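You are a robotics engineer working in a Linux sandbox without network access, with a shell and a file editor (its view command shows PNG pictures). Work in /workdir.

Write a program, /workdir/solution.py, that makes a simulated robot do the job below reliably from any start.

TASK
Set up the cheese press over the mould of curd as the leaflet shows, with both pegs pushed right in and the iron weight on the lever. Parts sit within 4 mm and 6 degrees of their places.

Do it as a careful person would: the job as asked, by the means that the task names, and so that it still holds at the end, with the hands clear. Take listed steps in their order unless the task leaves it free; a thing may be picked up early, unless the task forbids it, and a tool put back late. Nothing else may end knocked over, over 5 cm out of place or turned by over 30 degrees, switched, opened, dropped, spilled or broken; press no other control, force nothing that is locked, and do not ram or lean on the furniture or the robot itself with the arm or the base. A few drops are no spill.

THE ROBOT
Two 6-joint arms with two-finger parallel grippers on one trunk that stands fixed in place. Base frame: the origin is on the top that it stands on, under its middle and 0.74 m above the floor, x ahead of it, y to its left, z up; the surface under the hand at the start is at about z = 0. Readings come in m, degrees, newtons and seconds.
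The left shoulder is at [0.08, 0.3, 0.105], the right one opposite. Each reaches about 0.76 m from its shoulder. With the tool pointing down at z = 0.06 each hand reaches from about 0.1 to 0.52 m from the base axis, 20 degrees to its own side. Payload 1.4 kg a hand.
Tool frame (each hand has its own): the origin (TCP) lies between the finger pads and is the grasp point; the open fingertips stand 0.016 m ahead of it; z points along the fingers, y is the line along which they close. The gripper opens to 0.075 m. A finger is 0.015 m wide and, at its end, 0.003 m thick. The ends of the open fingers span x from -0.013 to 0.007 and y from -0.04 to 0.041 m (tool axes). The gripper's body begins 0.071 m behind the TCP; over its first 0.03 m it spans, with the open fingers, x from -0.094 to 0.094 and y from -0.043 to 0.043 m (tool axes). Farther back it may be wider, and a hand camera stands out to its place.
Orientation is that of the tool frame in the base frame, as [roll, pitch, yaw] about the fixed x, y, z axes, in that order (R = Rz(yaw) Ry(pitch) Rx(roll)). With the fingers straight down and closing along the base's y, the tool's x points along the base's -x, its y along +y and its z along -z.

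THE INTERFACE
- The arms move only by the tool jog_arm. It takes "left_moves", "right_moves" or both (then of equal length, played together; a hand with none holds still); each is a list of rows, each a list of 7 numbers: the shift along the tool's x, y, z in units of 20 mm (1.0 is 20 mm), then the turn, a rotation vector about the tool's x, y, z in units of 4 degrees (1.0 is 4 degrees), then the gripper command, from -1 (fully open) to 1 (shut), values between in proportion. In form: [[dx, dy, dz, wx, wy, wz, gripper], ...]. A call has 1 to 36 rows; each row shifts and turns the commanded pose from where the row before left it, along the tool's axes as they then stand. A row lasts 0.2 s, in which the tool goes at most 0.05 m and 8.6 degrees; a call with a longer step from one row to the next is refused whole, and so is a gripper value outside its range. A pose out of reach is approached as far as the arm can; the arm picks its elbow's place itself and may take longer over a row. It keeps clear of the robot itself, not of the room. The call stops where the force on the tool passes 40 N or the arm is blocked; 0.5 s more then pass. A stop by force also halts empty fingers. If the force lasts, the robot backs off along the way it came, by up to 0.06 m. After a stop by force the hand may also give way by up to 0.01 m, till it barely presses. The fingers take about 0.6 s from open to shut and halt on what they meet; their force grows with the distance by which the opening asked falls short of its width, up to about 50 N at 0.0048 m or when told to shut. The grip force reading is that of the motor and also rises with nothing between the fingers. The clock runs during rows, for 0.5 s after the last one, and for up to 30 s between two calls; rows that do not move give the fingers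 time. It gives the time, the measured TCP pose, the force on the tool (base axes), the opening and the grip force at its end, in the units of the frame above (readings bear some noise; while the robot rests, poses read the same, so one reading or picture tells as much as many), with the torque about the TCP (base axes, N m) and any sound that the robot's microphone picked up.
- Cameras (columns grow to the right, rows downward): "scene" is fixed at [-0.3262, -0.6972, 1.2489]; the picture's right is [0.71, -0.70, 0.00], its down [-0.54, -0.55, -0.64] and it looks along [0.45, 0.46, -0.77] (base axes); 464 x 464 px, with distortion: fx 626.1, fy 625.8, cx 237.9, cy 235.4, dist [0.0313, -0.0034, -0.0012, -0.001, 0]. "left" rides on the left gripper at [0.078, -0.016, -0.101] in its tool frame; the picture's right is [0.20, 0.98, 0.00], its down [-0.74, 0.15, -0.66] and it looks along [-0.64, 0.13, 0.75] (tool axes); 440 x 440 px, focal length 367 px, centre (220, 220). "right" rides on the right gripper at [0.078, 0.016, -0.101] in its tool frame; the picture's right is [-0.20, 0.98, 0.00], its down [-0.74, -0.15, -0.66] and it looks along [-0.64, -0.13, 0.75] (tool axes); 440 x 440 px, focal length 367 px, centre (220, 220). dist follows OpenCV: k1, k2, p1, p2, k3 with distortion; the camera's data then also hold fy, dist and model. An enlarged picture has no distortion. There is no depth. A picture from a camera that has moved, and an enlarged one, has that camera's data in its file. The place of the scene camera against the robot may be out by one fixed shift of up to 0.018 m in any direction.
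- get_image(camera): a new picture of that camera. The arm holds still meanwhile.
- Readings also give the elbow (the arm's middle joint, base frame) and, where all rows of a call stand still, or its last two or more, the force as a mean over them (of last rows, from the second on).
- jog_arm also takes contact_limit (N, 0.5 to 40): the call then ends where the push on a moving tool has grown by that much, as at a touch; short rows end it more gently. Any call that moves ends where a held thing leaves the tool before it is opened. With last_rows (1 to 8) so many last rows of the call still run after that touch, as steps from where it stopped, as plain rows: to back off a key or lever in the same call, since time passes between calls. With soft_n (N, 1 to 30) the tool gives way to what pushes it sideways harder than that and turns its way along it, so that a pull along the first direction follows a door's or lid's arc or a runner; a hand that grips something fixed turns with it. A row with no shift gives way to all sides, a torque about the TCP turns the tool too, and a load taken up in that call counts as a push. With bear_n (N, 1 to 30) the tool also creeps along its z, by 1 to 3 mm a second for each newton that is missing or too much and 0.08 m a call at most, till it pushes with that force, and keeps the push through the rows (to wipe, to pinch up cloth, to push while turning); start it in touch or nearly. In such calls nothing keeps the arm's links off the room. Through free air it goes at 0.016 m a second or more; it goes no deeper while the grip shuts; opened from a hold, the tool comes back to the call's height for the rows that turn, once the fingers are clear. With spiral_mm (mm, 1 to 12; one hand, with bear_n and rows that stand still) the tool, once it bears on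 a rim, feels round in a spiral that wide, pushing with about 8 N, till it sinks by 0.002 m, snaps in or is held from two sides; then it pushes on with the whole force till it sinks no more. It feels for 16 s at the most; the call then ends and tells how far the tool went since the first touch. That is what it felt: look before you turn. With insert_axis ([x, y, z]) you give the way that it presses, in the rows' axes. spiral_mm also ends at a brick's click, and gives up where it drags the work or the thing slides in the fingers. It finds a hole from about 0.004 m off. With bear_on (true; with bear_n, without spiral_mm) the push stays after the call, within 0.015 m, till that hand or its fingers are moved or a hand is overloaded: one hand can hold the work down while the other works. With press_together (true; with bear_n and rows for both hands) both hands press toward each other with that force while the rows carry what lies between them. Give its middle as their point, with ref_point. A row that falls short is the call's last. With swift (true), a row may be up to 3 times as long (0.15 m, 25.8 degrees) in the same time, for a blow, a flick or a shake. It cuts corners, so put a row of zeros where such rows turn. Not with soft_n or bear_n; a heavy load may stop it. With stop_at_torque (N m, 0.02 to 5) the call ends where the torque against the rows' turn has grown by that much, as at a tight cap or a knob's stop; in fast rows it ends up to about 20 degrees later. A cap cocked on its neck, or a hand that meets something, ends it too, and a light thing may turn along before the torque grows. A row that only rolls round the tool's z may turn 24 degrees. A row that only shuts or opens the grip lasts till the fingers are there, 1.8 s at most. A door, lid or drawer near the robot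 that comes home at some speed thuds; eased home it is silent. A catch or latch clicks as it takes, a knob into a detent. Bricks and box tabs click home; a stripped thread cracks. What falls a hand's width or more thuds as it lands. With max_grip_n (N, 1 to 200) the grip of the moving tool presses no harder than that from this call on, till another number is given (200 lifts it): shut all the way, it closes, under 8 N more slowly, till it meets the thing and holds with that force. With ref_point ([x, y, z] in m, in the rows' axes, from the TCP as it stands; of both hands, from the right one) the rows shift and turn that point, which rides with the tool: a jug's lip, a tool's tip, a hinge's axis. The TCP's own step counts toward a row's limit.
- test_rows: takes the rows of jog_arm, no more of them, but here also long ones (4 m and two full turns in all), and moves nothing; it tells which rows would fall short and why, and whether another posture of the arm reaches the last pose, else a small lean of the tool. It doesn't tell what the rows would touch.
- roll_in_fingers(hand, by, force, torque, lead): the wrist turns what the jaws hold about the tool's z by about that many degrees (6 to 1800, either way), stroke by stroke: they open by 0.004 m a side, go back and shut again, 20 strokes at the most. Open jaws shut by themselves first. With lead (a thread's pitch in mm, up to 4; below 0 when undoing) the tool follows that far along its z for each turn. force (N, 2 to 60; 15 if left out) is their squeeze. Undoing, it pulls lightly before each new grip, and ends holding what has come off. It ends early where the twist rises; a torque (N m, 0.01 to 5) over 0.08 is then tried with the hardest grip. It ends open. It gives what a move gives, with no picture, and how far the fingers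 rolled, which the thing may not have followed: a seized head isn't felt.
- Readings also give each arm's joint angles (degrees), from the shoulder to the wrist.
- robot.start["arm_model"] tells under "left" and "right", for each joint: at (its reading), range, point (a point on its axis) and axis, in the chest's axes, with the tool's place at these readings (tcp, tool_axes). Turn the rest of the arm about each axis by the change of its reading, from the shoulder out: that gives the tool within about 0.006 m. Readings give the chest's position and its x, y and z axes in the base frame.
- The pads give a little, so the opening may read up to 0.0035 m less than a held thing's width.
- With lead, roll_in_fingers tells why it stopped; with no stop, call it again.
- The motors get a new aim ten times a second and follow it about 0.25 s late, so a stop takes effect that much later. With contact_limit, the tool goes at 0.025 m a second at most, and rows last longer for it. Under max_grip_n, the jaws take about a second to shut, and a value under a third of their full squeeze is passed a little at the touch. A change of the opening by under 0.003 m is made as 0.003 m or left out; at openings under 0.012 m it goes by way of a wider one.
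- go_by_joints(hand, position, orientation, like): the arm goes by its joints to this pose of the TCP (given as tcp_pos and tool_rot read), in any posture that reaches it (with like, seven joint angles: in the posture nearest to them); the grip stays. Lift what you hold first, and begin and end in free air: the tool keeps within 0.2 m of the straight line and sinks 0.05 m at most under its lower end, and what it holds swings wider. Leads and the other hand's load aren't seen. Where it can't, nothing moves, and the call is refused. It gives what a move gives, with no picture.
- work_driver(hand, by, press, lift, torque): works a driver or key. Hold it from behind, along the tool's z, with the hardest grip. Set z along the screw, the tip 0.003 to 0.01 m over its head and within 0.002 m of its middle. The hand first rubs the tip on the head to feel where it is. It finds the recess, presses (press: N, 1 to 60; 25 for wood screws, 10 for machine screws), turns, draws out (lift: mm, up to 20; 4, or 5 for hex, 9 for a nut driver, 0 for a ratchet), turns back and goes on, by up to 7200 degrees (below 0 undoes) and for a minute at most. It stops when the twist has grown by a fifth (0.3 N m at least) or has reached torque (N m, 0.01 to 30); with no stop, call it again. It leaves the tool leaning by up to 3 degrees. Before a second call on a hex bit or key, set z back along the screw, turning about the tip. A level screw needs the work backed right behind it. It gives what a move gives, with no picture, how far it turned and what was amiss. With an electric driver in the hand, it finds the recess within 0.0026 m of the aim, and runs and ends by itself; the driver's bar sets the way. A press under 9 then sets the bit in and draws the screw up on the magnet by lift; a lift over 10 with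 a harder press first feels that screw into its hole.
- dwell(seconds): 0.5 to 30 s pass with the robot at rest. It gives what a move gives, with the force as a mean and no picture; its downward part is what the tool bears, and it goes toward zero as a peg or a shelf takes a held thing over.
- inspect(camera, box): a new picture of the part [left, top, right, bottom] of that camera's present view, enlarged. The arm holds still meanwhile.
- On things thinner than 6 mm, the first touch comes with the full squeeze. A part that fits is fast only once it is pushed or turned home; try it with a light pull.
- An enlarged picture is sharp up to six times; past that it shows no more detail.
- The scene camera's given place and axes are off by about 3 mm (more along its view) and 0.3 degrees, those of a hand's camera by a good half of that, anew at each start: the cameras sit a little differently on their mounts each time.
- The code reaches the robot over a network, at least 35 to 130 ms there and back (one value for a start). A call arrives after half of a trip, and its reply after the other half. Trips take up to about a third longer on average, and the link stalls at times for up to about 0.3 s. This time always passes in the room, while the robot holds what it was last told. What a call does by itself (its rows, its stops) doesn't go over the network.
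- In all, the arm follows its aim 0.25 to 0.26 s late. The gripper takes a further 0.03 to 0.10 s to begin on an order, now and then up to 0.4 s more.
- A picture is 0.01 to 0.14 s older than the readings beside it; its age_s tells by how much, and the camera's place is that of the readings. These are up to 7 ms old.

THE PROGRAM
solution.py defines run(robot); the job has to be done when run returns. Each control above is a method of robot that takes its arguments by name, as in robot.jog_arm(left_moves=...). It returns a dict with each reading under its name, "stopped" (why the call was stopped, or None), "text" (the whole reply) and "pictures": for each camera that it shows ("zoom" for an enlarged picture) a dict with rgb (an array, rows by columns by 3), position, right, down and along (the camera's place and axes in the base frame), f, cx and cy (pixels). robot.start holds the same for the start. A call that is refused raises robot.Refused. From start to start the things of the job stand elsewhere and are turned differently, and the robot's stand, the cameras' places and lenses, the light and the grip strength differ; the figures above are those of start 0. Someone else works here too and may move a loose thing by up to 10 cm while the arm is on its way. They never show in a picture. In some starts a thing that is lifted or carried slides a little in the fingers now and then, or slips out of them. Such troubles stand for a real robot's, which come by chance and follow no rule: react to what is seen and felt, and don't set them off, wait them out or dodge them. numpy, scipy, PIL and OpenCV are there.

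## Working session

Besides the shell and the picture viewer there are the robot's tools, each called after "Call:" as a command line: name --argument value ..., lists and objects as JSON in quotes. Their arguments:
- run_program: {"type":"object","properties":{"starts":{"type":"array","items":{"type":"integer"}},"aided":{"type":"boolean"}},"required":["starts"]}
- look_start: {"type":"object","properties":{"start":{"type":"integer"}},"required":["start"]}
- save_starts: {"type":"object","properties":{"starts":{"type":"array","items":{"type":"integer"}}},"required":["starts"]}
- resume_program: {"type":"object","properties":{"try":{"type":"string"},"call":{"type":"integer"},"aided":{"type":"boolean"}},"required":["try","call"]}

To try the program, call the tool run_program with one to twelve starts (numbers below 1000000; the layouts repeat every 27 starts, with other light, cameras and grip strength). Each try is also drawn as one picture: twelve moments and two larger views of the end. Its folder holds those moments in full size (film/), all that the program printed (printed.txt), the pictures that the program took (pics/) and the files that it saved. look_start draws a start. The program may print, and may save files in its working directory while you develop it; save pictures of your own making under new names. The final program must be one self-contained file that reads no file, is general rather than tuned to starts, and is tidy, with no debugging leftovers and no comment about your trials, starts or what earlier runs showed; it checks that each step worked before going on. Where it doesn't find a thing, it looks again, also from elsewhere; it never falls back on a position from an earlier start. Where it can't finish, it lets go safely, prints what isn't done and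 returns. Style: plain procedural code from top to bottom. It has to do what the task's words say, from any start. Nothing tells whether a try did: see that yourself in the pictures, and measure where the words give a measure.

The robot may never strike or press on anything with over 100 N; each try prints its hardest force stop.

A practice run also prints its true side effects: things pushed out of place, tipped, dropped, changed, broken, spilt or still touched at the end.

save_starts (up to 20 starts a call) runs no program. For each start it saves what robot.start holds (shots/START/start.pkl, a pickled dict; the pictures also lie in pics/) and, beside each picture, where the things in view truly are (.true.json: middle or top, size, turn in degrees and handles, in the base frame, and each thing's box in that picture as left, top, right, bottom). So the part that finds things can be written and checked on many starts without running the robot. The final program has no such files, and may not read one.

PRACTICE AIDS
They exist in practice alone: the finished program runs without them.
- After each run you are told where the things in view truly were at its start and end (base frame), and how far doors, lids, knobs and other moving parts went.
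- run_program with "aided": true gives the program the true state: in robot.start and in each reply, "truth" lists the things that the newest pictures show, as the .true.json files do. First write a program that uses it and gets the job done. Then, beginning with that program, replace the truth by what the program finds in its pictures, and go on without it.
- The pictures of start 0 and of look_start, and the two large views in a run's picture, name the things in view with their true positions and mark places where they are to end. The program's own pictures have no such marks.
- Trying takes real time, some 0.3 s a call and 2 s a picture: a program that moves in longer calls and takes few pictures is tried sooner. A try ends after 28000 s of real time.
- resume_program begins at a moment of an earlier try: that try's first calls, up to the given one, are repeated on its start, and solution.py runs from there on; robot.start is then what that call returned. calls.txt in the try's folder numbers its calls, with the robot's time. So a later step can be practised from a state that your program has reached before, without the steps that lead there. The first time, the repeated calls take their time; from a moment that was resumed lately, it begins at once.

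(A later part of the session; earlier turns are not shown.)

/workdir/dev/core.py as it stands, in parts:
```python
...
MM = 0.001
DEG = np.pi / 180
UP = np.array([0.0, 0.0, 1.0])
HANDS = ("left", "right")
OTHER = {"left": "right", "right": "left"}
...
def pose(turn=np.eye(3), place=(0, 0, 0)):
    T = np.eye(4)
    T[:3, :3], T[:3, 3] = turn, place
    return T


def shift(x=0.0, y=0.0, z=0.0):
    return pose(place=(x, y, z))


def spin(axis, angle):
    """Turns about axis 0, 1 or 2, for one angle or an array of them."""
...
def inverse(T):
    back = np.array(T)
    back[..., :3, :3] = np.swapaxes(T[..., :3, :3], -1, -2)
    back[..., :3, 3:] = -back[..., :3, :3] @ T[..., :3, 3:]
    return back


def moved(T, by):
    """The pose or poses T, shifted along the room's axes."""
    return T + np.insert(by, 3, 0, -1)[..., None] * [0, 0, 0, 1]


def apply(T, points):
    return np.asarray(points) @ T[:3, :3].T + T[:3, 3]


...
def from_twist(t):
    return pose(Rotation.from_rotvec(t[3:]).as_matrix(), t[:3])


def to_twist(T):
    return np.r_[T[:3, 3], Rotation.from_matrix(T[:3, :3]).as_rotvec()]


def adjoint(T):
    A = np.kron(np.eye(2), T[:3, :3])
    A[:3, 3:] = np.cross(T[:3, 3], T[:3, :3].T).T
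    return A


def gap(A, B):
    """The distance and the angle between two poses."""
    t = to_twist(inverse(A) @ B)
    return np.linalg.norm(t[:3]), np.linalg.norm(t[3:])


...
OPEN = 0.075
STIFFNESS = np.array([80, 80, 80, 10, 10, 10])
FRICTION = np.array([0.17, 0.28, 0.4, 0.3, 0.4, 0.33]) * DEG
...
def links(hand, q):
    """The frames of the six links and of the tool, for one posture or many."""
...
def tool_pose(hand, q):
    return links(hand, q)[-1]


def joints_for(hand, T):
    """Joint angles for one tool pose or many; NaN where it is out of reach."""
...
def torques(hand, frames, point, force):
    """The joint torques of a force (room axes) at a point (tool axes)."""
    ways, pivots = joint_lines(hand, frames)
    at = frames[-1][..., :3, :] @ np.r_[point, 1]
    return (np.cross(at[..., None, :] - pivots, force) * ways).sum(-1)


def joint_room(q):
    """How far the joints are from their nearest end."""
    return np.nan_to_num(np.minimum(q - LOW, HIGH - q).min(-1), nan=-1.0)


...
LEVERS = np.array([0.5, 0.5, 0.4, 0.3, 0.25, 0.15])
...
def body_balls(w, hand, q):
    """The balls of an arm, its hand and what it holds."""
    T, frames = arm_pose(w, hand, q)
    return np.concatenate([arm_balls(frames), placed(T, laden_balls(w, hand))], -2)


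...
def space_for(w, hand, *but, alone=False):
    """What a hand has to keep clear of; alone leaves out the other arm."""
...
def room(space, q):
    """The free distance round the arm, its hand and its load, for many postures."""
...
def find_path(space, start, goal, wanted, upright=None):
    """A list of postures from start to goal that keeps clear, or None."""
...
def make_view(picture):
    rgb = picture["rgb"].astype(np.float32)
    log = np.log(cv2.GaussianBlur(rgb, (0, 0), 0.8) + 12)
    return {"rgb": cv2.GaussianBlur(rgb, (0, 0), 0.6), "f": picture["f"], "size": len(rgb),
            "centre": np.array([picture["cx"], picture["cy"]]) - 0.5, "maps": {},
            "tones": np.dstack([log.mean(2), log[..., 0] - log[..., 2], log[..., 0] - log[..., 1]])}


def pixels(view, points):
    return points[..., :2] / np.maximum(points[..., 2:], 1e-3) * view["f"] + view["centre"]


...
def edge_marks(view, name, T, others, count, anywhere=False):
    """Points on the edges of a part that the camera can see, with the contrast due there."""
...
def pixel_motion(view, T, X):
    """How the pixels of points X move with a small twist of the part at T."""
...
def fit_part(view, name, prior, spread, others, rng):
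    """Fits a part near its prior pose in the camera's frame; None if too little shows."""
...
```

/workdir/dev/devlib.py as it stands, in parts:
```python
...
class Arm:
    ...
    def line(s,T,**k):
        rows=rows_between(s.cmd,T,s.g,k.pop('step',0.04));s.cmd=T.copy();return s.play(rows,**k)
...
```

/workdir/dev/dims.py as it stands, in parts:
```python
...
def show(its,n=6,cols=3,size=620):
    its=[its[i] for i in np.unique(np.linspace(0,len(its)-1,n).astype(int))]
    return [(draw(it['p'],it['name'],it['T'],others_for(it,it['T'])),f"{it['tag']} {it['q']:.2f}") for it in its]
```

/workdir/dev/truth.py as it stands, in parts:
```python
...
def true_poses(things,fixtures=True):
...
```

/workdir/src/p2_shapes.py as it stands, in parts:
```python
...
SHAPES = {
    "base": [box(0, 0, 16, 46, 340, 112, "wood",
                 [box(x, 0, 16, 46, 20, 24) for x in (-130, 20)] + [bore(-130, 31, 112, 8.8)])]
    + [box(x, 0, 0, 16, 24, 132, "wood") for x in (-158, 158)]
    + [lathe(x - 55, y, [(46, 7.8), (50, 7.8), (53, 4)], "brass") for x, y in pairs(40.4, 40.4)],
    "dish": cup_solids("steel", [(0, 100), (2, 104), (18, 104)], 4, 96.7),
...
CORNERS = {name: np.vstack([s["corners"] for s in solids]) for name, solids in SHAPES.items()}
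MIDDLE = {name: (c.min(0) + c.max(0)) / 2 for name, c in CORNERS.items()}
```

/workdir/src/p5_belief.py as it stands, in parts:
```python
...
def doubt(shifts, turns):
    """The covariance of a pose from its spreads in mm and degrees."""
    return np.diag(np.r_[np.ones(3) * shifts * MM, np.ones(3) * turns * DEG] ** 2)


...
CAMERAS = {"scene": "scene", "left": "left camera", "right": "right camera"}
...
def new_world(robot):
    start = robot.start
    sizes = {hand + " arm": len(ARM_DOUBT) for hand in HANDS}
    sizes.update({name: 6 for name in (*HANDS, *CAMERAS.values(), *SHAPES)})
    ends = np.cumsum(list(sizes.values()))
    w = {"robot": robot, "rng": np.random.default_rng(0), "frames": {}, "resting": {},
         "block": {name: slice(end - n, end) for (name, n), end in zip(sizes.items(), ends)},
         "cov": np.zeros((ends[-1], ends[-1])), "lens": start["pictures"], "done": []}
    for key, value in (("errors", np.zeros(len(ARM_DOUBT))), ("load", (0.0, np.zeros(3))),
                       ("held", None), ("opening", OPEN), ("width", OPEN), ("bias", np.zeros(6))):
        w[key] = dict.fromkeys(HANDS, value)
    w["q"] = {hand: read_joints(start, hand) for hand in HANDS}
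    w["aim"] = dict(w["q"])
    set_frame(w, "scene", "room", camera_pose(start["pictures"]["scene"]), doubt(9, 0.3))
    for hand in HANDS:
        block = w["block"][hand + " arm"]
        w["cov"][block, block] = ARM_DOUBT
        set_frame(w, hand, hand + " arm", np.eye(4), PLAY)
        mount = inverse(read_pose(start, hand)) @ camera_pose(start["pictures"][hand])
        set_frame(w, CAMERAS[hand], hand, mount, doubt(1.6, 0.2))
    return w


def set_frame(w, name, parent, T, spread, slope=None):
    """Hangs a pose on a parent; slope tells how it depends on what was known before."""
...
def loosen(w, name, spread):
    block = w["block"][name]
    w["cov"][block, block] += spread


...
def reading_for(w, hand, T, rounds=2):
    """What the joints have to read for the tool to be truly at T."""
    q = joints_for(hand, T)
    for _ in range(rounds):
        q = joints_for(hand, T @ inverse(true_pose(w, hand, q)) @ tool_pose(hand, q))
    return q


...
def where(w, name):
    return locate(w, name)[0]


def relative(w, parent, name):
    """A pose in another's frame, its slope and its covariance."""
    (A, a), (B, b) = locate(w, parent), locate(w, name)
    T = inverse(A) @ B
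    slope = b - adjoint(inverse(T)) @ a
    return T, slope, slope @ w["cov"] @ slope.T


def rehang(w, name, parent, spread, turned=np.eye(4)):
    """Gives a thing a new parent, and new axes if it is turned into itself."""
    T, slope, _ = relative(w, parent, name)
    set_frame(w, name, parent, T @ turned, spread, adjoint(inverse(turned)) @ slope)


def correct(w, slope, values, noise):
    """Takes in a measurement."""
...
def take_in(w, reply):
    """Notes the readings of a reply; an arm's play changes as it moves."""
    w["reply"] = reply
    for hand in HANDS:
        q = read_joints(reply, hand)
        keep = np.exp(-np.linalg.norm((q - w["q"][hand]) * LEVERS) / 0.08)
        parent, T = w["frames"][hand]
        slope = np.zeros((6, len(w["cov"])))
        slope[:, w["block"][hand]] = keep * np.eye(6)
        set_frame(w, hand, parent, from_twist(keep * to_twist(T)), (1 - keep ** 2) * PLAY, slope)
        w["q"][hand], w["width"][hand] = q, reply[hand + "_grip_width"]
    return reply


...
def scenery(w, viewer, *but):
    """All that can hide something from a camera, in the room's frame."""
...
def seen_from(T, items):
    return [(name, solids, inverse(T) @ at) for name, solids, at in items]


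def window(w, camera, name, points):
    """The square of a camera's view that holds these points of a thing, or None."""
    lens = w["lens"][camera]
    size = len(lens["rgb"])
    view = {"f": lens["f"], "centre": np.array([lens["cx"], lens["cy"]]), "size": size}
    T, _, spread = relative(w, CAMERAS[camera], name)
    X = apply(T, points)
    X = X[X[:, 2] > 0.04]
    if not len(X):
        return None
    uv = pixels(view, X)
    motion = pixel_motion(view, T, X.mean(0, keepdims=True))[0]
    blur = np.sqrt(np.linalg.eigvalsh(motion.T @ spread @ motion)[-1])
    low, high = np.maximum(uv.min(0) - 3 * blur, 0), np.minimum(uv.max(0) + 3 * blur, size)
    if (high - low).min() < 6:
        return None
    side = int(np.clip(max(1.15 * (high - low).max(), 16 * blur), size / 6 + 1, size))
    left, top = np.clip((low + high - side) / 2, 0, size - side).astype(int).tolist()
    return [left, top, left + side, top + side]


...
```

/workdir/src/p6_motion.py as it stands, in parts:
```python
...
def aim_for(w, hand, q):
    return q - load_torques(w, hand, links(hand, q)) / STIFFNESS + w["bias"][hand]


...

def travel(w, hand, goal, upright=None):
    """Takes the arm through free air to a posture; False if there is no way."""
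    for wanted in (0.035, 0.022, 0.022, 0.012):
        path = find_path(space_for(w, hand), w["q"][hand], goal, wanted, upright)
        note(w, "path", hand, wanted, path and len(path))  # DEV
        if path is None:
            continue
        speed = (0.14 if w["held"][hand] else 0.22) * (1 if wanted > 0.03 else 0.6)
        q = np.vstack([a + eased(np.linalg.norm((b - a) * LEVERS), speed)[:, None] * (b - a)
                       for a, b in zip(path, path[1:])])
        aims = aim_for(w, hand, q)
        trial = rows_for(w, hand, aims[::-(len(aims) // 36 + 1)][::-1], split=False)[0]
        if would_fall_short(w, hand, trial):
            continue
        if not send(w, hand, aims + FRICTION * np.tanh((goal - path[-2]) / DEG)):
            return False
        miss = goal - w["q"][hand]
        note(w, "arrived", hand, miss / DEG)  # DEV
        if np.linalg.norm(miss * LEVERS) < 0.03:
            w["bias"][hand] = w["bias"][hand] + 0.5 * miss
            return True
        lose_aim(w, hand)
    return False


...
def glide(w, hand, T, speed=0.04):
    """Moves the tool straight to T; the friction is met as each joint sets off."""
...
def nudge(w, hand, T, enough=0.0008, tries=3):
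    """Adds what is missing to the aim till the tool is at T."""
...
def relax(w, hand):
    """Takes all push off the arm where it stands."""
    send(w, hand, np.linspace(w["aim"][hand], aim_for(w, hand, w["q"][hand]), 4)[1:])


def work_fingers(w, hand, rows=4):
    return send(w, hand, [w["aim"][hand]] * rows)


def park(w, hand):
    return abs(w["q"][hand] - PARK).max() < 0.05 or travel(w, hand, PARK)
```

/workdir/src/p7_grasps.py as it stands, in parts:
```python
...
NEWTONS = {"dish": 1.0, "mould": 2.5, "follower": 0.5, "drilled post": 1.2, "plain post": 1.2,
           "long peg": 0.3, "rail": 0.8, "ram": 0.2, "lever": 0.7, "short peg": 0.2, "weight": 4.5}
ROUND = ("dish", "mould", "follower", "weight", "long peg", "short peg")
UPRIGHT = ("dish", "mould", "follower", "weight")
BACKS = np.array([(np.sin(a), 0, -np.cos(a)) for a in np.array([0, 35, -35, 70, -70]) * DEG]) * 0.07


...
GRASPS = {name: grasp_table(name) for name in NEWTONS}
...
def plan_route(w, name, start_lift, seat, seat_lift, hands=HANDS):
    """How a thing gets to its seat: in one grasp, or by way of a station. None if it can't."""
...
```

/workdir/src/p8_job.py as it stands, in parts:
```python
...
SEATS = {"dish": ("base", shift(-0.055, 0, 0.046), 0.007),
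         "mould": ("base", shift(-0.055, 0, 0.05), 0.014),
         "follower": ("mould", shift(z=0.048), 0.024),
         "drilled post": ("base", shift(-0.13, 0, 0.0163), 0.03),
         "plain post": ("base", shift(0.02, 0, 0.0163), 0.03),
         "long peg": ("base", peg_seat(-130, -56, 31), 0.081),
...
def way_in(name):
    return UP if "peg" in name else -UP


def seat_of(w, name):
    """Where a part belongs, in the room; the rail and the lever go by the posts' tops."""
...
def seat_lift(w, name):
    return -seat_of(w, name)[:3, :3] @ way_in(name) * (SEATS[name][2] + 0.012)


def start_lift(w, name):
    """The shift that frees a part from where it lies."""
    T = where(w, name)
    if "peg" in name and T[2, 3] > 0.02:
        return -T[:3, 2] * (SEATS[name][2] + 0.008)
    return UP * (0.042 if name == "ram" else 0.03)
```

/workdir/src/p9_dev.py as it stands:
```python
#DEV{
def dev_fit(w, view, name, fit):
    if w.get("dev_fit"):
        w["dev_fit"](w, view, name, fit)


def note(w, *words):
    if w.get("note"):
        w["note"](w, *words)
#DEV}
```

```bash
cd /workdir && python3 - <<'E'
s=open('src/p5_belief.py').read()
i=s.index('def window(')
s=s[:i]+'''def lens_view(w, camera):
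    lens = w["lens"][camera]
    return {"f": lens["f"], "centre": np.array([lens["cx"], lens["cy"]]), "size": len(lens["rgb"])}


def window(w, camera, name, points):
    """The square of a camera's view that holds these points of a thing, or None."""
    view = lens_view(w, camera)
    size = view["size"]
    T, _, spread = relative(w, CAMERAS[camera], name)
    X = apply(T, points)
    X = X[X[:, 2] > 0.04]
    if not len(X):
        return None
    uv = pixels(view, X)
    motion = pixel_motion(view, T, X.mean(0, keepdims=True))[0]
    blur = np.sqrt(np.linalg.eigvalsh(motion.T @ spread @ motion)[-1])
    low, high = np.maximum(uv.min(0) - 3 * blur, 0), np.minimum(uv.max(0) + 3 * blur, size)
    if (high - low).min() < 6:
        return None
    side = int(np.clip(max(1.15 * (high - low).max(), 16 * blur), size / 6 + 1, size))
    left, top = np.clip((low + high - side) / 2, 0, size - side).astype(int).tolist()
    return [left, top, left + side, top + side]


def marks_due(w, camera, square, name):
    """The edges of a thing that a picture of this square would show."""
    view, T = lens_view(w, camera), where(w, CAMERAS[camera])
    zoom = view["size"] / (square[2] - square[0])
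    view.update(f=view["f"] * zoom, centre=(view["centre"] - square[:2]) * zoom)
    return edge_marks(view, name, inverse(T) @ where(w, name), seen_from(T, scenery(w, camera, name)), 40)


def snap(w, camera, square=None):
    size = len(w["lens"][camera]["rgb"])
    reply = take_in(w, w["robot"].inspect(camera=camera, box=square or [0, 0, size, size]))
    return dict(make_view(reply["pictures"]["zoom"]), camera=camera)


def fit_in(w, view, name, extra):
    camera = CAMERAS[view["camera"]]
    T, _, spread = relative(w, camera, name)
    others = seen_from(where(w, camera), scenery(w, view["camera"], name))
    return fit_part(view, name, T, 1.5 * (spread + extra) + doubt(0.3, 0.1), others, w["rng"])


def believe(w, view, name, fit):
    """Takes in a fit, with room for the flaws of the shape and the lens."""
    T, slope, _ = relative(w, CAMERAS[view["camera"]], name)
    sight = fit["middle"] - inverse(T)[:3, 3]
    flaws = doubt(0.15, 0.06)
    flaws[:3, :3] += np.outer(sight, sight) * 0.002 ** 2
    about = adjoint(shift(*fit["middle"]))
    basis, rows = np.linalg.qr(np.c_[fit["rows"], fit["swell"]])
    rows, swell = rows[:, :6], rows[:, 6]
    noise = np.eye(7) + np.outer(swell, swell) + rows @ about @ flaws @ about.T @ rows.T
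    correct(w, rows @ slope, basis.T @ fit["values"], noise)


def wobble(w, name, size):
    """The spread of a thing that may have slid by about size mm, in the fingers or as it stands."""
    parent, T = w["frames"][name]
    if parent in HANDS:
        about, spread = adjoint(inverse(T)), doubt((1, 0.15, 1), (0.3, 1.2, 0.3))
    elif parent == "room" or name in UPRIGHT:
        about, spread = adjoint(pose(where(w, name)[:3, :3].T)), doubt((1, 1, 0.1), (0.05, 0.05, 0.5))
    else:
        about, spread = np.eye(6), doubt(0.7, 0.5)
    return size ** 2 * about @ spread @ about.T


def measure(w, view, name, slides=()):
    """True if the picture shows the thing where it should be, or slid by one of the given
    distances; False if it doesn't; None if too little of the thing could show."""
    best, good = None, GOOD_FIT.get(name, 0.45)
    for size in (0, *slides):
        extra = wobble(w, name, size)
        fit = fit_in(w, view, name, extra)
        if fit and fit["length"] > 60:
            worth = fit["quality"] - 0.1 * (size > 0) - 0.1 * max(fit["surprise"] - 3.5, 0)
            if best is None or worth > best["worth"]:
                best = dict(fit, worth=worth, extra=extra)
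                best["slid"] = size  # DEV
        if best is None or best["worth"] > good + 0.2:
            break
    dev_fit(w, view, name, best)  # DEV
    if best is None or best["worth"] < good:
        return best and False
    loosen(w, name, best["extra"])
    believe(w, view, name, best)
    return True


GOOD_FIT = {"dish": 0.38, "mould": 0.4}


def look(w, camera, names, points=None, slides=(3,)):
    """Pictures the last named thing, or some points of it, and measures all that are named."""
    square = window(w, camera, names[-1], CORNERS[names[-1]] if points is None else points)
    if square is None or all(marks_due(w, camera, square, name)["length"].sum() < 80 for name in names):
        return None
    view = snap(w, camera, square)
    return [measure(w, view, name, slides) for name in names][-1]


def look_round(w, camera):
    """Measures all that a camera's whole view shows, the big things first."""
    view = snap(w, camera)
    for name in sorted(SHAPES, key=lambda name: -np.ptp(CORNERS[name], axis=0).sum()):
        if name in w["frames"] and name != "leaflet":
            measure(w, view, name)
'''
open('src/p5_belief.py','w').write(s)
s=open('src/p6_motion.py').read()
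s=s.replace('''    for wanted in (0.035, 0.022, 0.022, 0.012):
        path = find_path(space_for(w, hand), w["q"][hand], goal, wanted, upright)
''','''    name = w["held"][hand]
    upright = w["frames"][name][1][:3, 2] if name in UPRIGHT else None
    if np.isnan(goal).any() or room(space_for(w, hand), goal[None])[0] < 0:
        note(w, "GOAL not free", hand, goal / DEG)  # DEV
        return False
    for wanted in (0.035, 0.022, 0.022, 0.012):
        path = find_path(space_for(w, hand), w["q"][hand], goal, wanted, upright)
''').replace('def travel(w, hand, goal, upright=None):','def travel(w, hand, goal):')
s+='''

def around(point, reach):
    return point + reach * np.vstack([np.eye(3), -np.eye(3)])


def doubt_after(w, hand, q, names, points, spread):
    """How unsure the offset between the named things would be after a look from this posture."""
    w = dict(w, q={**w["q"], hand: q})
    square, T = window(w, hand, names[-1], points), where(w, CAMERAS[hand])
    if square is None:
        return spread
    noise = np.zeros((3, 3))
    for name in names:
        marks = marks_due(w, hand, square, name)
        across = marks["normal"] @ T[:3, :2].T * (np.sqrt(marks["length"]) / marks["X"][:, 2])[:, None]
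        noise += np.linalg.inv(across.T @ across * 2000 + np.eye(3) * 1e4) + np.eye(3) * 0.0002 ** 2
    return spread - spread @ np.linalg.solve(spread + noise, spread)


def watch(w, hand, names, points, spread, keep_off=np.zeros((0, 4))):
    """Takes an empty hand's camera to where it best tells these points of the last named thing."""
    rng, space = w["rng"], space_for(w, hand)
    space["robot"] = np.vstack([space["robot"], keep_off])
    near = max(0.19, 1.6 * np.ptp(points, axis=0).max())
    ahead = rng.uniform(near, near + 0.14, (6000, 1)) * rng.normal((0, -0.2, 1), (0.1, 0.04, 0), (6000, 3))
    T = np.tile(np.eye(4), (len(ahead), 1, 1))
    T[:, :3, :3] = Rotation.random(len(T), random_state=rng).as_matrix()
    T[:, :3, 3] = (apply(where(w, names[-1]), points.mean(0))
                   - np.einsum("nij,nj->ni", T[:, :3, :3], apply(w["frames"][CAMERAS[hand]][1], ahead)))
    q = joints_for(hand, T)
    q = q[joint_room(q) > 8 * DEG][:500]
    q = q[room(space, q) > 0.035][:40] if len(q) else q
    costs = [np.sqrt(np.trace(doubt_after(w, hand, posture, names, points, spread)))
             * (1 + 0.2 * np.linalg.norm((posture - w["q"][hand]) * LEVERS)) for posture in q]
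    note(w, "watch", hand, names, len(q), np.sqrt(np.trace(spread)) / MM, np.sort(costs)[:3] / MM)  # DEV
    return any(travel(w, hand, reading_for(w, hand, tool_pose(hand, q[k]))) for k in np.argsort(costs)[:3])
'''
open('src/p6_motion.py','w').write(s)
s=open('src/p7_grasps.py').read()
s=s.replace('''UPRIGHT = ("dish", "mould", "follower", "weight")\n''','').replace('''ROUND = ("dish", "mould", "follower", "weight", "long peg", "short peg")\n''','')
open('src/p7_grasps.py','w').write(s)
s=open('src/p2_shapes.py').read()
s+='''UPRIGHT = ("dish", "mould", "follower", "weight")
ROUND = UPRIGHT + ("long peg", "short peg")
'''
open('src/p2_shapes.py','w').write(s)
s=open('src/p5_belief.py').read()
s=s.replace('''("held", None), ("opening", OPEN)''','''("held", None), ("grasp", None), ("opening", OPEN)''')
s=s.replace('''    w["reply"] = reply\n''','''    w["reply"] = reply\n    dev_reply(w, reply)  # DEV\n''')
open('src/p5_belief.py','w').write(s)
E
mv src/p8_job.py src/p9_job.py; rm src/p9_dev.py
cat >> src/p9_job.py <<'E'


# For each part: the points of it that go in first, what they meet, and how much to picture.
LEADS = {"dish": [((0, 0, 0), "base", 0.07)], "mould": [((0, 0, 0.01), "dish", 0.06)],
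         "follower": [((0, 0, 0), "mould", 0.05)],
         "drilled post": [((0, 0, 0), "base", 0.04)], "plain post": [((0, 0, 0), "base", 0.04)],
         "long peg": [((0, 0, 0.075), "base", 0.04)],
         "rail": [((-0.075, 0, 0), "drilled post", 0.04), ((0.075, 0, 0), "plain post", 0.04)],
         "ram": [((0, 0, 0), "rail", 0.035)],
         "lever": [((-0.132, 0, 0.011), "drilled post", 0.04), ((0.018, 0, 0.011), "plain post", 0.04)],
         "short peg": [((0, 0, 0.03), "drilled post", 0.035)], "weight": [((0, 0, 0.005), "lever", 0.045)]}


def holder_of(w, name):
    parent = w["frames"][name][0]
    return parent if parent in HANDS else None


def tool_for(w, name, T):
    """The pose of the tool that has the held thing at T."""
    return T @ inverse(w["frames"][name][1])


def go(w, hand, T):
    """Takes the tool through free air to a pose, with the other arm out of the way."""
    if not w["held"][OTHER[hand]]:
        park(w, OTHER[hand])
    return travel(w, hand, reading_for(w, hand, T))


def holds(w, hand):
    """Whether the fingers stand as far apart as the thing between them is wide."""
    width = GRASPS[w["held"][hand]]["width"][w["grasp"][hand]["row"]]
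    return max(width - 0.006, 0.0012) < w["width"][hand] < width + 0.004


def open_hand(w, hand, back):
    """Takes all push off, opens the fingers and draws them back."""
    w["load"][hand] = (0.0, np.zeros(3))
    relax(w, hand)
    w["held"][hand] = None
    work_fingers(w, hand, 5)
    start = where(w, hand)
    return any(glide(w, hand, start @ shift(*share * BACKS[back])) for share in (1, 0.7, 0.4))


def take(w, name, grasp):
    """Grips a thing, where it stands or in the other hand."""
    hand, G, giver = grasp["hand"], grasp["G"], holder_of(w, name)
    w["opening"][hand], w["grasp"][hand] = GRASPS[name]["opening"][grasp["row"]], grasp
    back = BACKS[grasp["back"]]
    note(w, "TAKE", name, hand, G[:3, 3] / MM, (where(w, name) @ G)[:3, 2], grasp["back"])  # DEV
    if not go(w, hand, where(w, name) @ G @ shift(*back)):
        return False
    look_round(w, hand)
    if look(w, hand, [name], slides=(4,)) is False and look(w, "scene", [name], slides=(4,)) is not True:
        return seek(w, name) and False
    for share in (0.45, 0):
        T = where(w, name) @ G @ shift(*share * back)
        if not glide(w, hand, T):
            return False
        nudge(w, hand, T, 0.002 if share else 0.001)
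        if share:
            look(w, hand, [name], around(G[:3, 3], 0.06))
    note(w, "at grasp", to_twist(inverse(where(w, name) @ G) @ where(w, hand)) / np.repeat([MM, DEG], 3))  # DEV
    w["held"][hand] = name
    work_fingers(w, hand, 6)
    note(w, "closed", w["width"][hand] / MM, w["reply"][hand + "_grip_force"])  # DEV
    if not holds(w, hand):
        open_hand(w, hand, grasp["back"])
        loosen(w, name, wobble(w, name, 4))
        return False
    off = to_twist(relative(w, hand, name)[0] @ G) * [1, 0, 1, 0, 1, 0]
    T = from_twist(off) @ inverse(G)
    about = adjoint(inverse(T))
    set_frame(w, name, hand, T, about @ doubt((1.5, 1.5, 1.5), (1.5, 2, 1.5)) @ about.T)
    w["load"][hand] = (NEWTONS[name], apply(T, MIDDLE[name]))
    if giver:
        open_hand(w, giver, w["grasp"][giver]["back"])
    relax(w, hand)
    return True


def lift(w, name, by):
    """Frees a thing that was just gripped, along a straight line."""
    hand, start = holder_of(w, name), where(w, name)
    for share in (min(0.008 / np.linalg.norm(by), 1), 1):
        T = tool_for(w, name, moved(start, share * by))
        glide(w, hand, T, 0.025)
        nudge(w, hand, T, 0.002)
        note(w, "lift", to_twist(inverse(T) @ where(w, hand)) / np.repeat([MM, DEG], 3), push_on(w, hand), w["width"][hand] / MM)  # DEV
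    look(w, hand, [name])
    look(w, "scene", [name])
    return holds(w, hand)


def push_on(w, hand):
    """The force that the arm's springs put on the tool, beyond what it carries."""
    q = w["q"][hand]
    arms = np.array([torques(hand, links(hand, q), (0, 0, 0), way) for way in np.eye(3)]).T
    band = FRICTION * STIFFNESS
    return np.linalg.lstsq(arms / band[:, None], (w["aim"][hand] - aim_for(w, hand, q)) / FRICTION, rcond=None)[0]


def off_line(w, name):
    """How far a part is from its seat along its way in, and how far beside that way."""
    seat, T = seat_of(w, name), where(w, name)
    points = np.array([point for point, _, _ in LEADS[name]])
    miss = apply(inverse(seat) @ T, points) - points
    along = miss @ way_in(name)
    return -along.mean(), np.linalg.norm(miss - np.outer(along, way_in(name)), axis=1).max()


def lead_doubt(w, name, point, meets):
    """The spread of a leading point across its way in, against what it meets (room axes)."""
    T = where(w, name)
    across = T[:3, :3] @ (np.eye(3) - 0.7 * np.outer(way_in(name), way_in(name))) @ adjoint(shift(*-np.array(point)))[:3]
    return across @ relative(w, meets, name)[2] @ across.T


def look_at_leads(w, name, cameras):
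    for camera, (point, meets, reach) in itertools.product(cameras, LEADS[name]):
        look(w, camera, [meets, name], around(point, reach))


def hover(w, name, left):
    """The tool pose that has the part this far before its seat."""
    return tool_for(w, name, seat_of(w, name) @ shift(*-way_in(name) * left))


def line_up(w, name, left):
    """Brings a held part to this distance before its seat, watched from as many sides as it takes."""
    hand = holder_of(w, name)
    helper = OTHER[hand]
    way = reading_for(w, hand, np.array([hover(w, name, left), hover(w, name, 0),
                                         hover(w, name, 0) @ shift(*BACKS[w["grasp"][hand]["back"]])]))
    keep_off = body_balls(w, hand, way[~np.isnan(way).any(1)]).reshape(-1, 4)
    look_at_leads(w, name, (hand, "scene"))
    for attempt in range(5):
        doubts = [lead_doubt(w, name, point, meets) for point, meets, _ in LEADS[name]]
        k = np.argmax([np.trace(spread) for spread in doubts])
        sure = np.trace(doubts[k]) < 0.0006 ** 2
        note(w, "line up", name, np.array(off_line(w, name)) / MM, np.sqrt(np.trace(doubts[k])) / MM)  # DEV
        if (attempt == 0 or not sure) and not w["held"][helper]:
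            point, meets, reach = LEADS[name][k]
            w["opening"][helper] = OPEN
            watch(w, helper, [meets, name], around(point, reach), doubts[k], keep_off)
            look_round(w, helper)
            look_at_leads(w, name, [helper])
        elif off_line(w, name)[1] < 0.001 and abs(off_line(w, name)[0] - left) < 0.002:
            return True
        glide(w, hand, hover(w, name, left), 0.025)
        nudge(w, hand, hover(w, name, left), 0.0006)
        look_at_leads(w, name, [helper])
    return off_line(w, name)[1] < 0.002


def drive(w, name, left, most):
    """Moves a held part in till that much of the way is left; False if it takes more than most N."""
    hand = holder_of(w, name)
    way = seat_of(w, name)[:3, :3] @ way_in(name)
    step = 0.008
    for _ in range(40):
        now = off_line(w, name)[0]
        note(w, "drive", np.array(off_line(w, name)) / MM, push_on(w, hand), np.round(gap(where(w, name), seat_of(w, name))[1] / DEG, 1), w["reply"][hand + "_ft_force"])  # DEV
        if now < left + 0.001:
            return True
        if push_on(w, hand) @ way > most or not glide(w, hand, hover(w, name, max(now - step, left - 0.001)), 0.025):
            break
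        step = np.clip(1.5 * (now - off_line(w, name)[0]), 0.004, 0.015)
    return False


def put_in(w, name, route):
    """Takes a held part to its seat, sets it in and lets go."""
    hand, depth = holder_of(w, name), SEATS[name][2]
    helper = OTHER[hand]
    rehang(w, name, hand, wobble(w, name, 0.5), inverse(route["turn"]))
    w["grasp"][hand]["back"] = route["back"]
    note(w, "PUT IN", name, hand, hover(w, name, 0)[:3, 2], reading_for(w, hand, hover(w, name, 0)) / DEG)  # DEV
    if not any(go(w, hand, hover(w, name, depth + extra)) for extra in (0.025, 0.012)):
        return False
    for _ in range(3):
        loosen(w, name, wobble(w, name, 0.7))
        if not holds(w, hand) or not line_up(w, name, depth + 0.005):
            return False
        if drive(w, name, max(depth - 0.009, 0), 5):
            look_at_leads(w, name, [helper])
            if off_line(w, name)[0] < depth - 0.005:
                break
        relax(w, hand)
        glide(w, hand, hover(w, name, depth + 0.008), 0.025)
    else:
        return False
    for _ in range(3):
        drive(w, name, -0.004, 6 if "peg" not in name else 10)
        loosen(w, name, wobble(w, name, 0.5))
        look_at_leads(w, name, [helper])
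        look(w, helper, [name])
        note(w, "driven", np.array(off_line(w, name)) / MM)  # DEV
        if off_line(w, name)[0] < 0.002:
            break
    rehang(w, name, SEATS[name][0], doubt(1, 1))
    open_hand(w, hand, route["back"])
    for camera in (hand, helper, "scene"):
        look(w, camera, [SEATS[name][0], name], slides=(4, 12))
    note(w, "RESULT", name, to_twist(inverse(seat_of(w, name)) @ where(w, name)) / np.repeat([MM, DEG], 3))  # DEV
    dev_truth(w)  # DEV
    return True


def pass_on(w, name, route):
    """Gives a held thing to the other hand, or sets it down to be gripped anew."""
    hand, station = holder_of(w, name), route["station"]
    w["grasp"][hand]["back"] = route["back"]
    note(w, "PASS ON", name, hand, station[:3, 3] / MM, route["in air"])  # DEV
    if route["in air"]:
        if go(w, hand, tool_for(w, name, station)):
            nudge(w, hand, tool_for(w, name, station), 0.003)
            look(w, "scene", [name])
            take(w, name, route["next"])
    elif go(w, hand, tool_for(w, name, moved(station, 0.03 * UP))):
        look_round(w, hand)
        for height in (0.008, -0.002):
            glide(w, hand, tool_for(w, name, moved(station, height * UP)), 0.02)
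            nudge(w, hand, tool_for(w, name, moved(station, height * UP)))
        set_frame(w, name, "room", station, doubt((3, 3, 1), (0.3, 0.3, 2)))
        open_hand(w, hand, route["back"])
        look(w, hand, [name])


def fit_home(w, name):
    """Does one step of the leaflet."""
    for _ in range(8):
        if holder_of(w, name) and not holds(w, holder_of(w, name)):
            note(w, "LOST", name)  # DEV
            return False
        by = start_lift(w, name)
        route = plan_route(w, name, by, seat_of(w, name), seat_lift(w, name))
        note(w, "ROUTE", name, route and route["value"])  # DEV
        if route is None:
            continue
        if "pick" in route and not (take(w, name, route["pick"]) and lift(w, name, by)):
            continue
        if route["station"] is not None:
            pass_on(w, name, route)
        elif "pick" not in route and put_in(w, name, route):
            return True
    return False


def run(robot):
    w = new_world(robot)
    dev_begin(w)  # DEV
    for hand in HANDS:
        park(w, hand)
    for name in ("base", "peg block", "rack", "lever", *NEWTONS):
        look(w, "scene", [name])
    for hand in HANDS:
        for _ in range(2):
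            watch(w, hand, ["base"], CORNERS["base"], np.eye(3) * 0.003 ** 2)
            look_round(w, hand)
        park(w, hand)
    for name in SEATS:
        if not fit_home(w, name):
            print("Not done:", name)
            break
    for hand in HANDS:
        park(w, hand)
    dev_end(w)  # DEV
E
cat > src/pz_dev.py <<'E'
#DEV{
import sys, time, pickle, os
sys.path.insert(0, "/workdir/dev")
np.set_printoptions(precision=1, suppress=True, linewidth=170)


def note(w, *words):
    if "log" in w:
        print("%6.1f %5.0f" % (w.get("reply", {}).get("clock", 0), time.process_time()),
              *[round(x, 2) if isinstance(x, float) else x for x in words], file=w["log"], flush=True)


def dev_reply(w, reply):
    if "log" in w:
        w["calls"] += 1
        for t in reply.get("truth") or []:
            w["truth"][t["name"]] = t


def dev_fit(w, view, name, fit):
    if "log" not in w or fit is None:
        return
    bad = fit["worth"] < GOOD_FIT.get(name, 0.45)
    note(w, "   fit%s" % (" BAD" if bad else ""), w["calls"], view["camera"], name, "q%.2f s%.1f n%d" % (fit["quality"], fit["surprise"], fit["length"]), "slid %d" % fit["slid"] if fit["slid"] else "")
    view.setdefault("raw", np.clip(view["rgb"], 0, 255).astype(np.uint8)[..., ::-1])
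    img = view.setdefault("drawn", view["raw"].copy())
    uv = pixels(view, apply(fit["pose"] @ inverse(fit["about"]), fit["marks"]["X"]))
    for (u, v), m in zip(uv, fit["match"]):
        if 0 <= u < view["size"] - 1 and 0 <= v < view["size"] - 1:
            img[int(round(v)), int(round(u))] = (0, 255, 0) if m > 0.4 else (255, 0, 255)
    os.makedirs("fits", exist_ok=True)
    cv2.imwrite("fits/%04d.png" % w["calls"], img)


def true_world(w):
    import truth
    P = truth.true_poses(list(w["truth"].values()), fixtures=False)
    return P


def dev_truth(w):
    if not w["truth"]:
        return
    P = true_world(w)
    B, b = inverse(P["base"]), inverse(where(w, "base"))
    note(w, "TRUTH base", P["base"][:3, 3] / MM, w["truth"]["cheese press base"]["yaw"], "believed", where(w, "base")[:3, 3] / MM)
    import truth
    for t in w["truth"].values():
        n = truth.NAMES.get(t["name"])
        if n in SEATS and w["frames"][n][0] != "room":
            note(w, "TRUTH", n, apply(B, t["centre"]) / MM, t["yaw"], t["tilt"], t["foot_top_z"], "believed", apply(b @ where(w, n), MIDDLE[n]) / MM)


def seek(w, name):
    note(w, "SEEK", name)
    snap(w, "scene")
    set_frame(w, name, "room", true_world(w)[name], doubt((3, 3, 1), (0.3, 0.3, 2)))
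    return True


def dev_begin(w):
    import truth
    w["log"], w["truth"], w["calls"] = open("log.txt", "w"), {}, 0
    for t in w["robot"].start.get("truth") or []:
        w["truth"][t["name"]] = t
    P = truth.true_poses(list(w["truth"].values()))
    c = P["peg block"][:3, 3] - [-.111, .12, 0]
    P.setdefault("ram", shift(c[0], c[1], .004))
    P.setdefault("long peg", P["peg block"] @ shift(-.03, -.0448, .03) @ spin(0, -np.pi / 2))
    P.setdefault("short peg", P["peg block"] @ shift(.03, -.0448, .03) @ spin(0, -np.pi / 2))
    for n, T in P.items():
        about = adjoint(pose(T[:3, :3].T))
        set_frame(w, n, "room", T, about @ doubt((3, 3, 0.7), (0.2, 0.2, 2)) @ about.T)
        if n in UPRIGHT + ("rail",):
            w["resting"][n] = T


def dev_end(w):
    snap(w, "scene")
    dev_truth(w)
#DEV}
E
python3 tools/build.py dev && python3 -c "import solution"
```

```text
(no output)
```

Call:
run_program --starts '[14,22]' --aided true

```text
start 14: the program crashed; ended at 13 s after 5 calls; force stops 0; side effects: none; picture: runs/013_start14/film.png
truly, at the start (base frame, m): cheese press base middle [0.314, -0.283, 0.027], turned -92.0 degrees; whey dish middle [0.057, -0.121, 0.009], turned -12.0 degrees; cheese mould middle [0.332, 0.012, 0.036], turned 143.0 degrees; round follower middle [0.169, 0.009, 0.019], turned -2.0 degrees; drilled post middle [0.171, -0.232, 0.119], turned -134.0 degrees; plain post middle [0.554, -0.494, 0.119], turned 62.0 degrees; guide rail middle [0.245, -0.657, 0.008], turned -27.0 degrees; square ram middle [0.408, -0.65, 0.047], turned -90.0 degrees; press lever middle [0.438, -0.25, 0.038], turned -90.0 degrees; iron weight middle [0.374, 0.138, 0.017], turned -69.0 degrees; long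 peg middle [0.282, -0.5, 0.03], turned -90.0 degrees; short peg middle [0.261, -0.56, 0.031], turned -90.0 degrees; leaflet middle [0.595, -0.038, 0.133], turned -87.0 degrees
truly, at the end (base frame, m): cheese press base middle [0.314, -0.283, 0.027], turned -92.0 degrees; whey dish middle [0.057, -0.121, 0.009], turned -12.0 degrees; cheese mould middle [0.332, 0.012, 0.036], turned 143.0 degrees; round follower middle [0.169, 0.009, 0.019], turned -2.0 degrees; drilled post middle [0.171, -0.232, 0.119], turned -134.0 degrees; plain post middle [0.554, -0.494, 0.119], turned 62.0 degrees; guide rail middle [0.245, -0.657, 0.008], turned -27.0 degrees; square ram middle [0.408, -0.65, 0.047], turned -90.0 degrees; press lever middle [0.438, -0.25, 0.038], turned -90.0 degrees; iron weight middle [0.374, 0.138, 0.017], turned -69.0 degrees; long peg middle [0.282, -0.5, 0.03], turned -90.0 degrees; short peg middle [0.261, -0.56, 0.031], turned -90.0 degrees
Traceback (most recent call last):
  File "solution.py", line 1743, in run
    look(w, "scene", [name])
    ~~~~^^^^^^^^^^^^^^^^^^^^
  File "solution.py", line 1030, in look
    view = snap(w, camera, square)
  File "solution.py", line 964, in snap
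    reply = take_in(w, w["robot"].inspect(camera=camera, box=square or [0, 0, size, size]))
  File "solution.py", line 896, in take_in
    q = read_joints(reply, hand)
  File "solution.py", line 764, in read_joints
    rounded = np.delete(reply[hand + "_joint angles"], 2) * DEG
                        ~~~~~^^^^^^^^^^^^^^^^^^^^^^^^
KeyError: 'left_joint angles'

start 22: the program crashed; ended at 12 s after 5 calls; force stops 0; side effects: none; picture: runs/013_start22/film.png
truly, at the start (base frame, m): cheese press base middle [0.304, 0.287, 0.027], turned -91.0 degrees; whey dish middle [0.114, 0.445, 0.009], turned 161.0 degrees; cheese mould middle [0.45, 0.491, 0.036], turned -117.0 degrees; round follower middle [0.105, 0.619, 0.019], turned 89.0 degrees; drilled post middle [0.226, 0.042, 0.119], turned -50.0 degrees; plain post middle [0.577, 0.034, 0.119], turned 58.0 degrees; guide rail middle [0.169, -0.11, 0.008], turned 142.0 degrees; square ram middle [0.458, -0.15, 0.047], turned -90.0 degrees; press lever middle [0.488, 0.25, 0.038], turned -90.0 degrees; iron weight middle [0.477, 0.614, 0.017], turned -8.0 degrees; long peg middle [0.332, 0.0, 0.03], turned -90.0 degrees; leaflet middle [0.644, 0.496, 0.133], turned -89.0 degrees
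truly, at the end (base frame, m): cheese press base middle [0.304, 0.287, 0.027], turned -91.0 degrees; whey dish middle [0.114, 0.445, 0.009], turned 161.0 degrees; cheese mould middle [0.45, 0.491, 0.036], turned -117.0 degrees; round follower middle [0.105, 0.619, 0.019], turned 89.0 degrees; drilled post middle [0.226, 0.042, 0.119], turned -50.0 degrees; plain post middle [0.577, 0.034, 0.119], turned 58.0 degrees; guide rail middle [0.169, -0.11, 0.008], turned 142.0 degrees; square ram middle [0.458, -0.15, 0.047], turned -90.0 degrees; press lever middle [0.488, 0.25, 0.038], turned -90.0 degrees; iron weight middle [0.477, 0.614, 0.017], turned -8.0 degrees; leaflet middle [0.644, 0.496, 0.133], turned -89.0 degrees
Traceback (most recent call last):
  File "solution.py", line 1743, in run
    look(w, "scene", [name])
    ~~~~^^^^^^^^^^^^^^^^^^^^
  File "solution.py", line 1030, in look
    view = snap(w, camera, square)
  File "solution.py", line 964, in snap
    reply = take_in(w, w["robot"].inspect(camera=camera, box=square or [0, 0, size, size]))
  File "solution.py", line 896, in take_in
    q = read_joints(reply, hand)
  File "solution.py", line 764, in read_joints
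    rounded = np.delete(reply[hand + "_joint angles"], 2) * DEG
                        ~~~~~^^^^^^^^^^^^^^^^^^^^^^^^
KeyError: 'left_joint angles'
```

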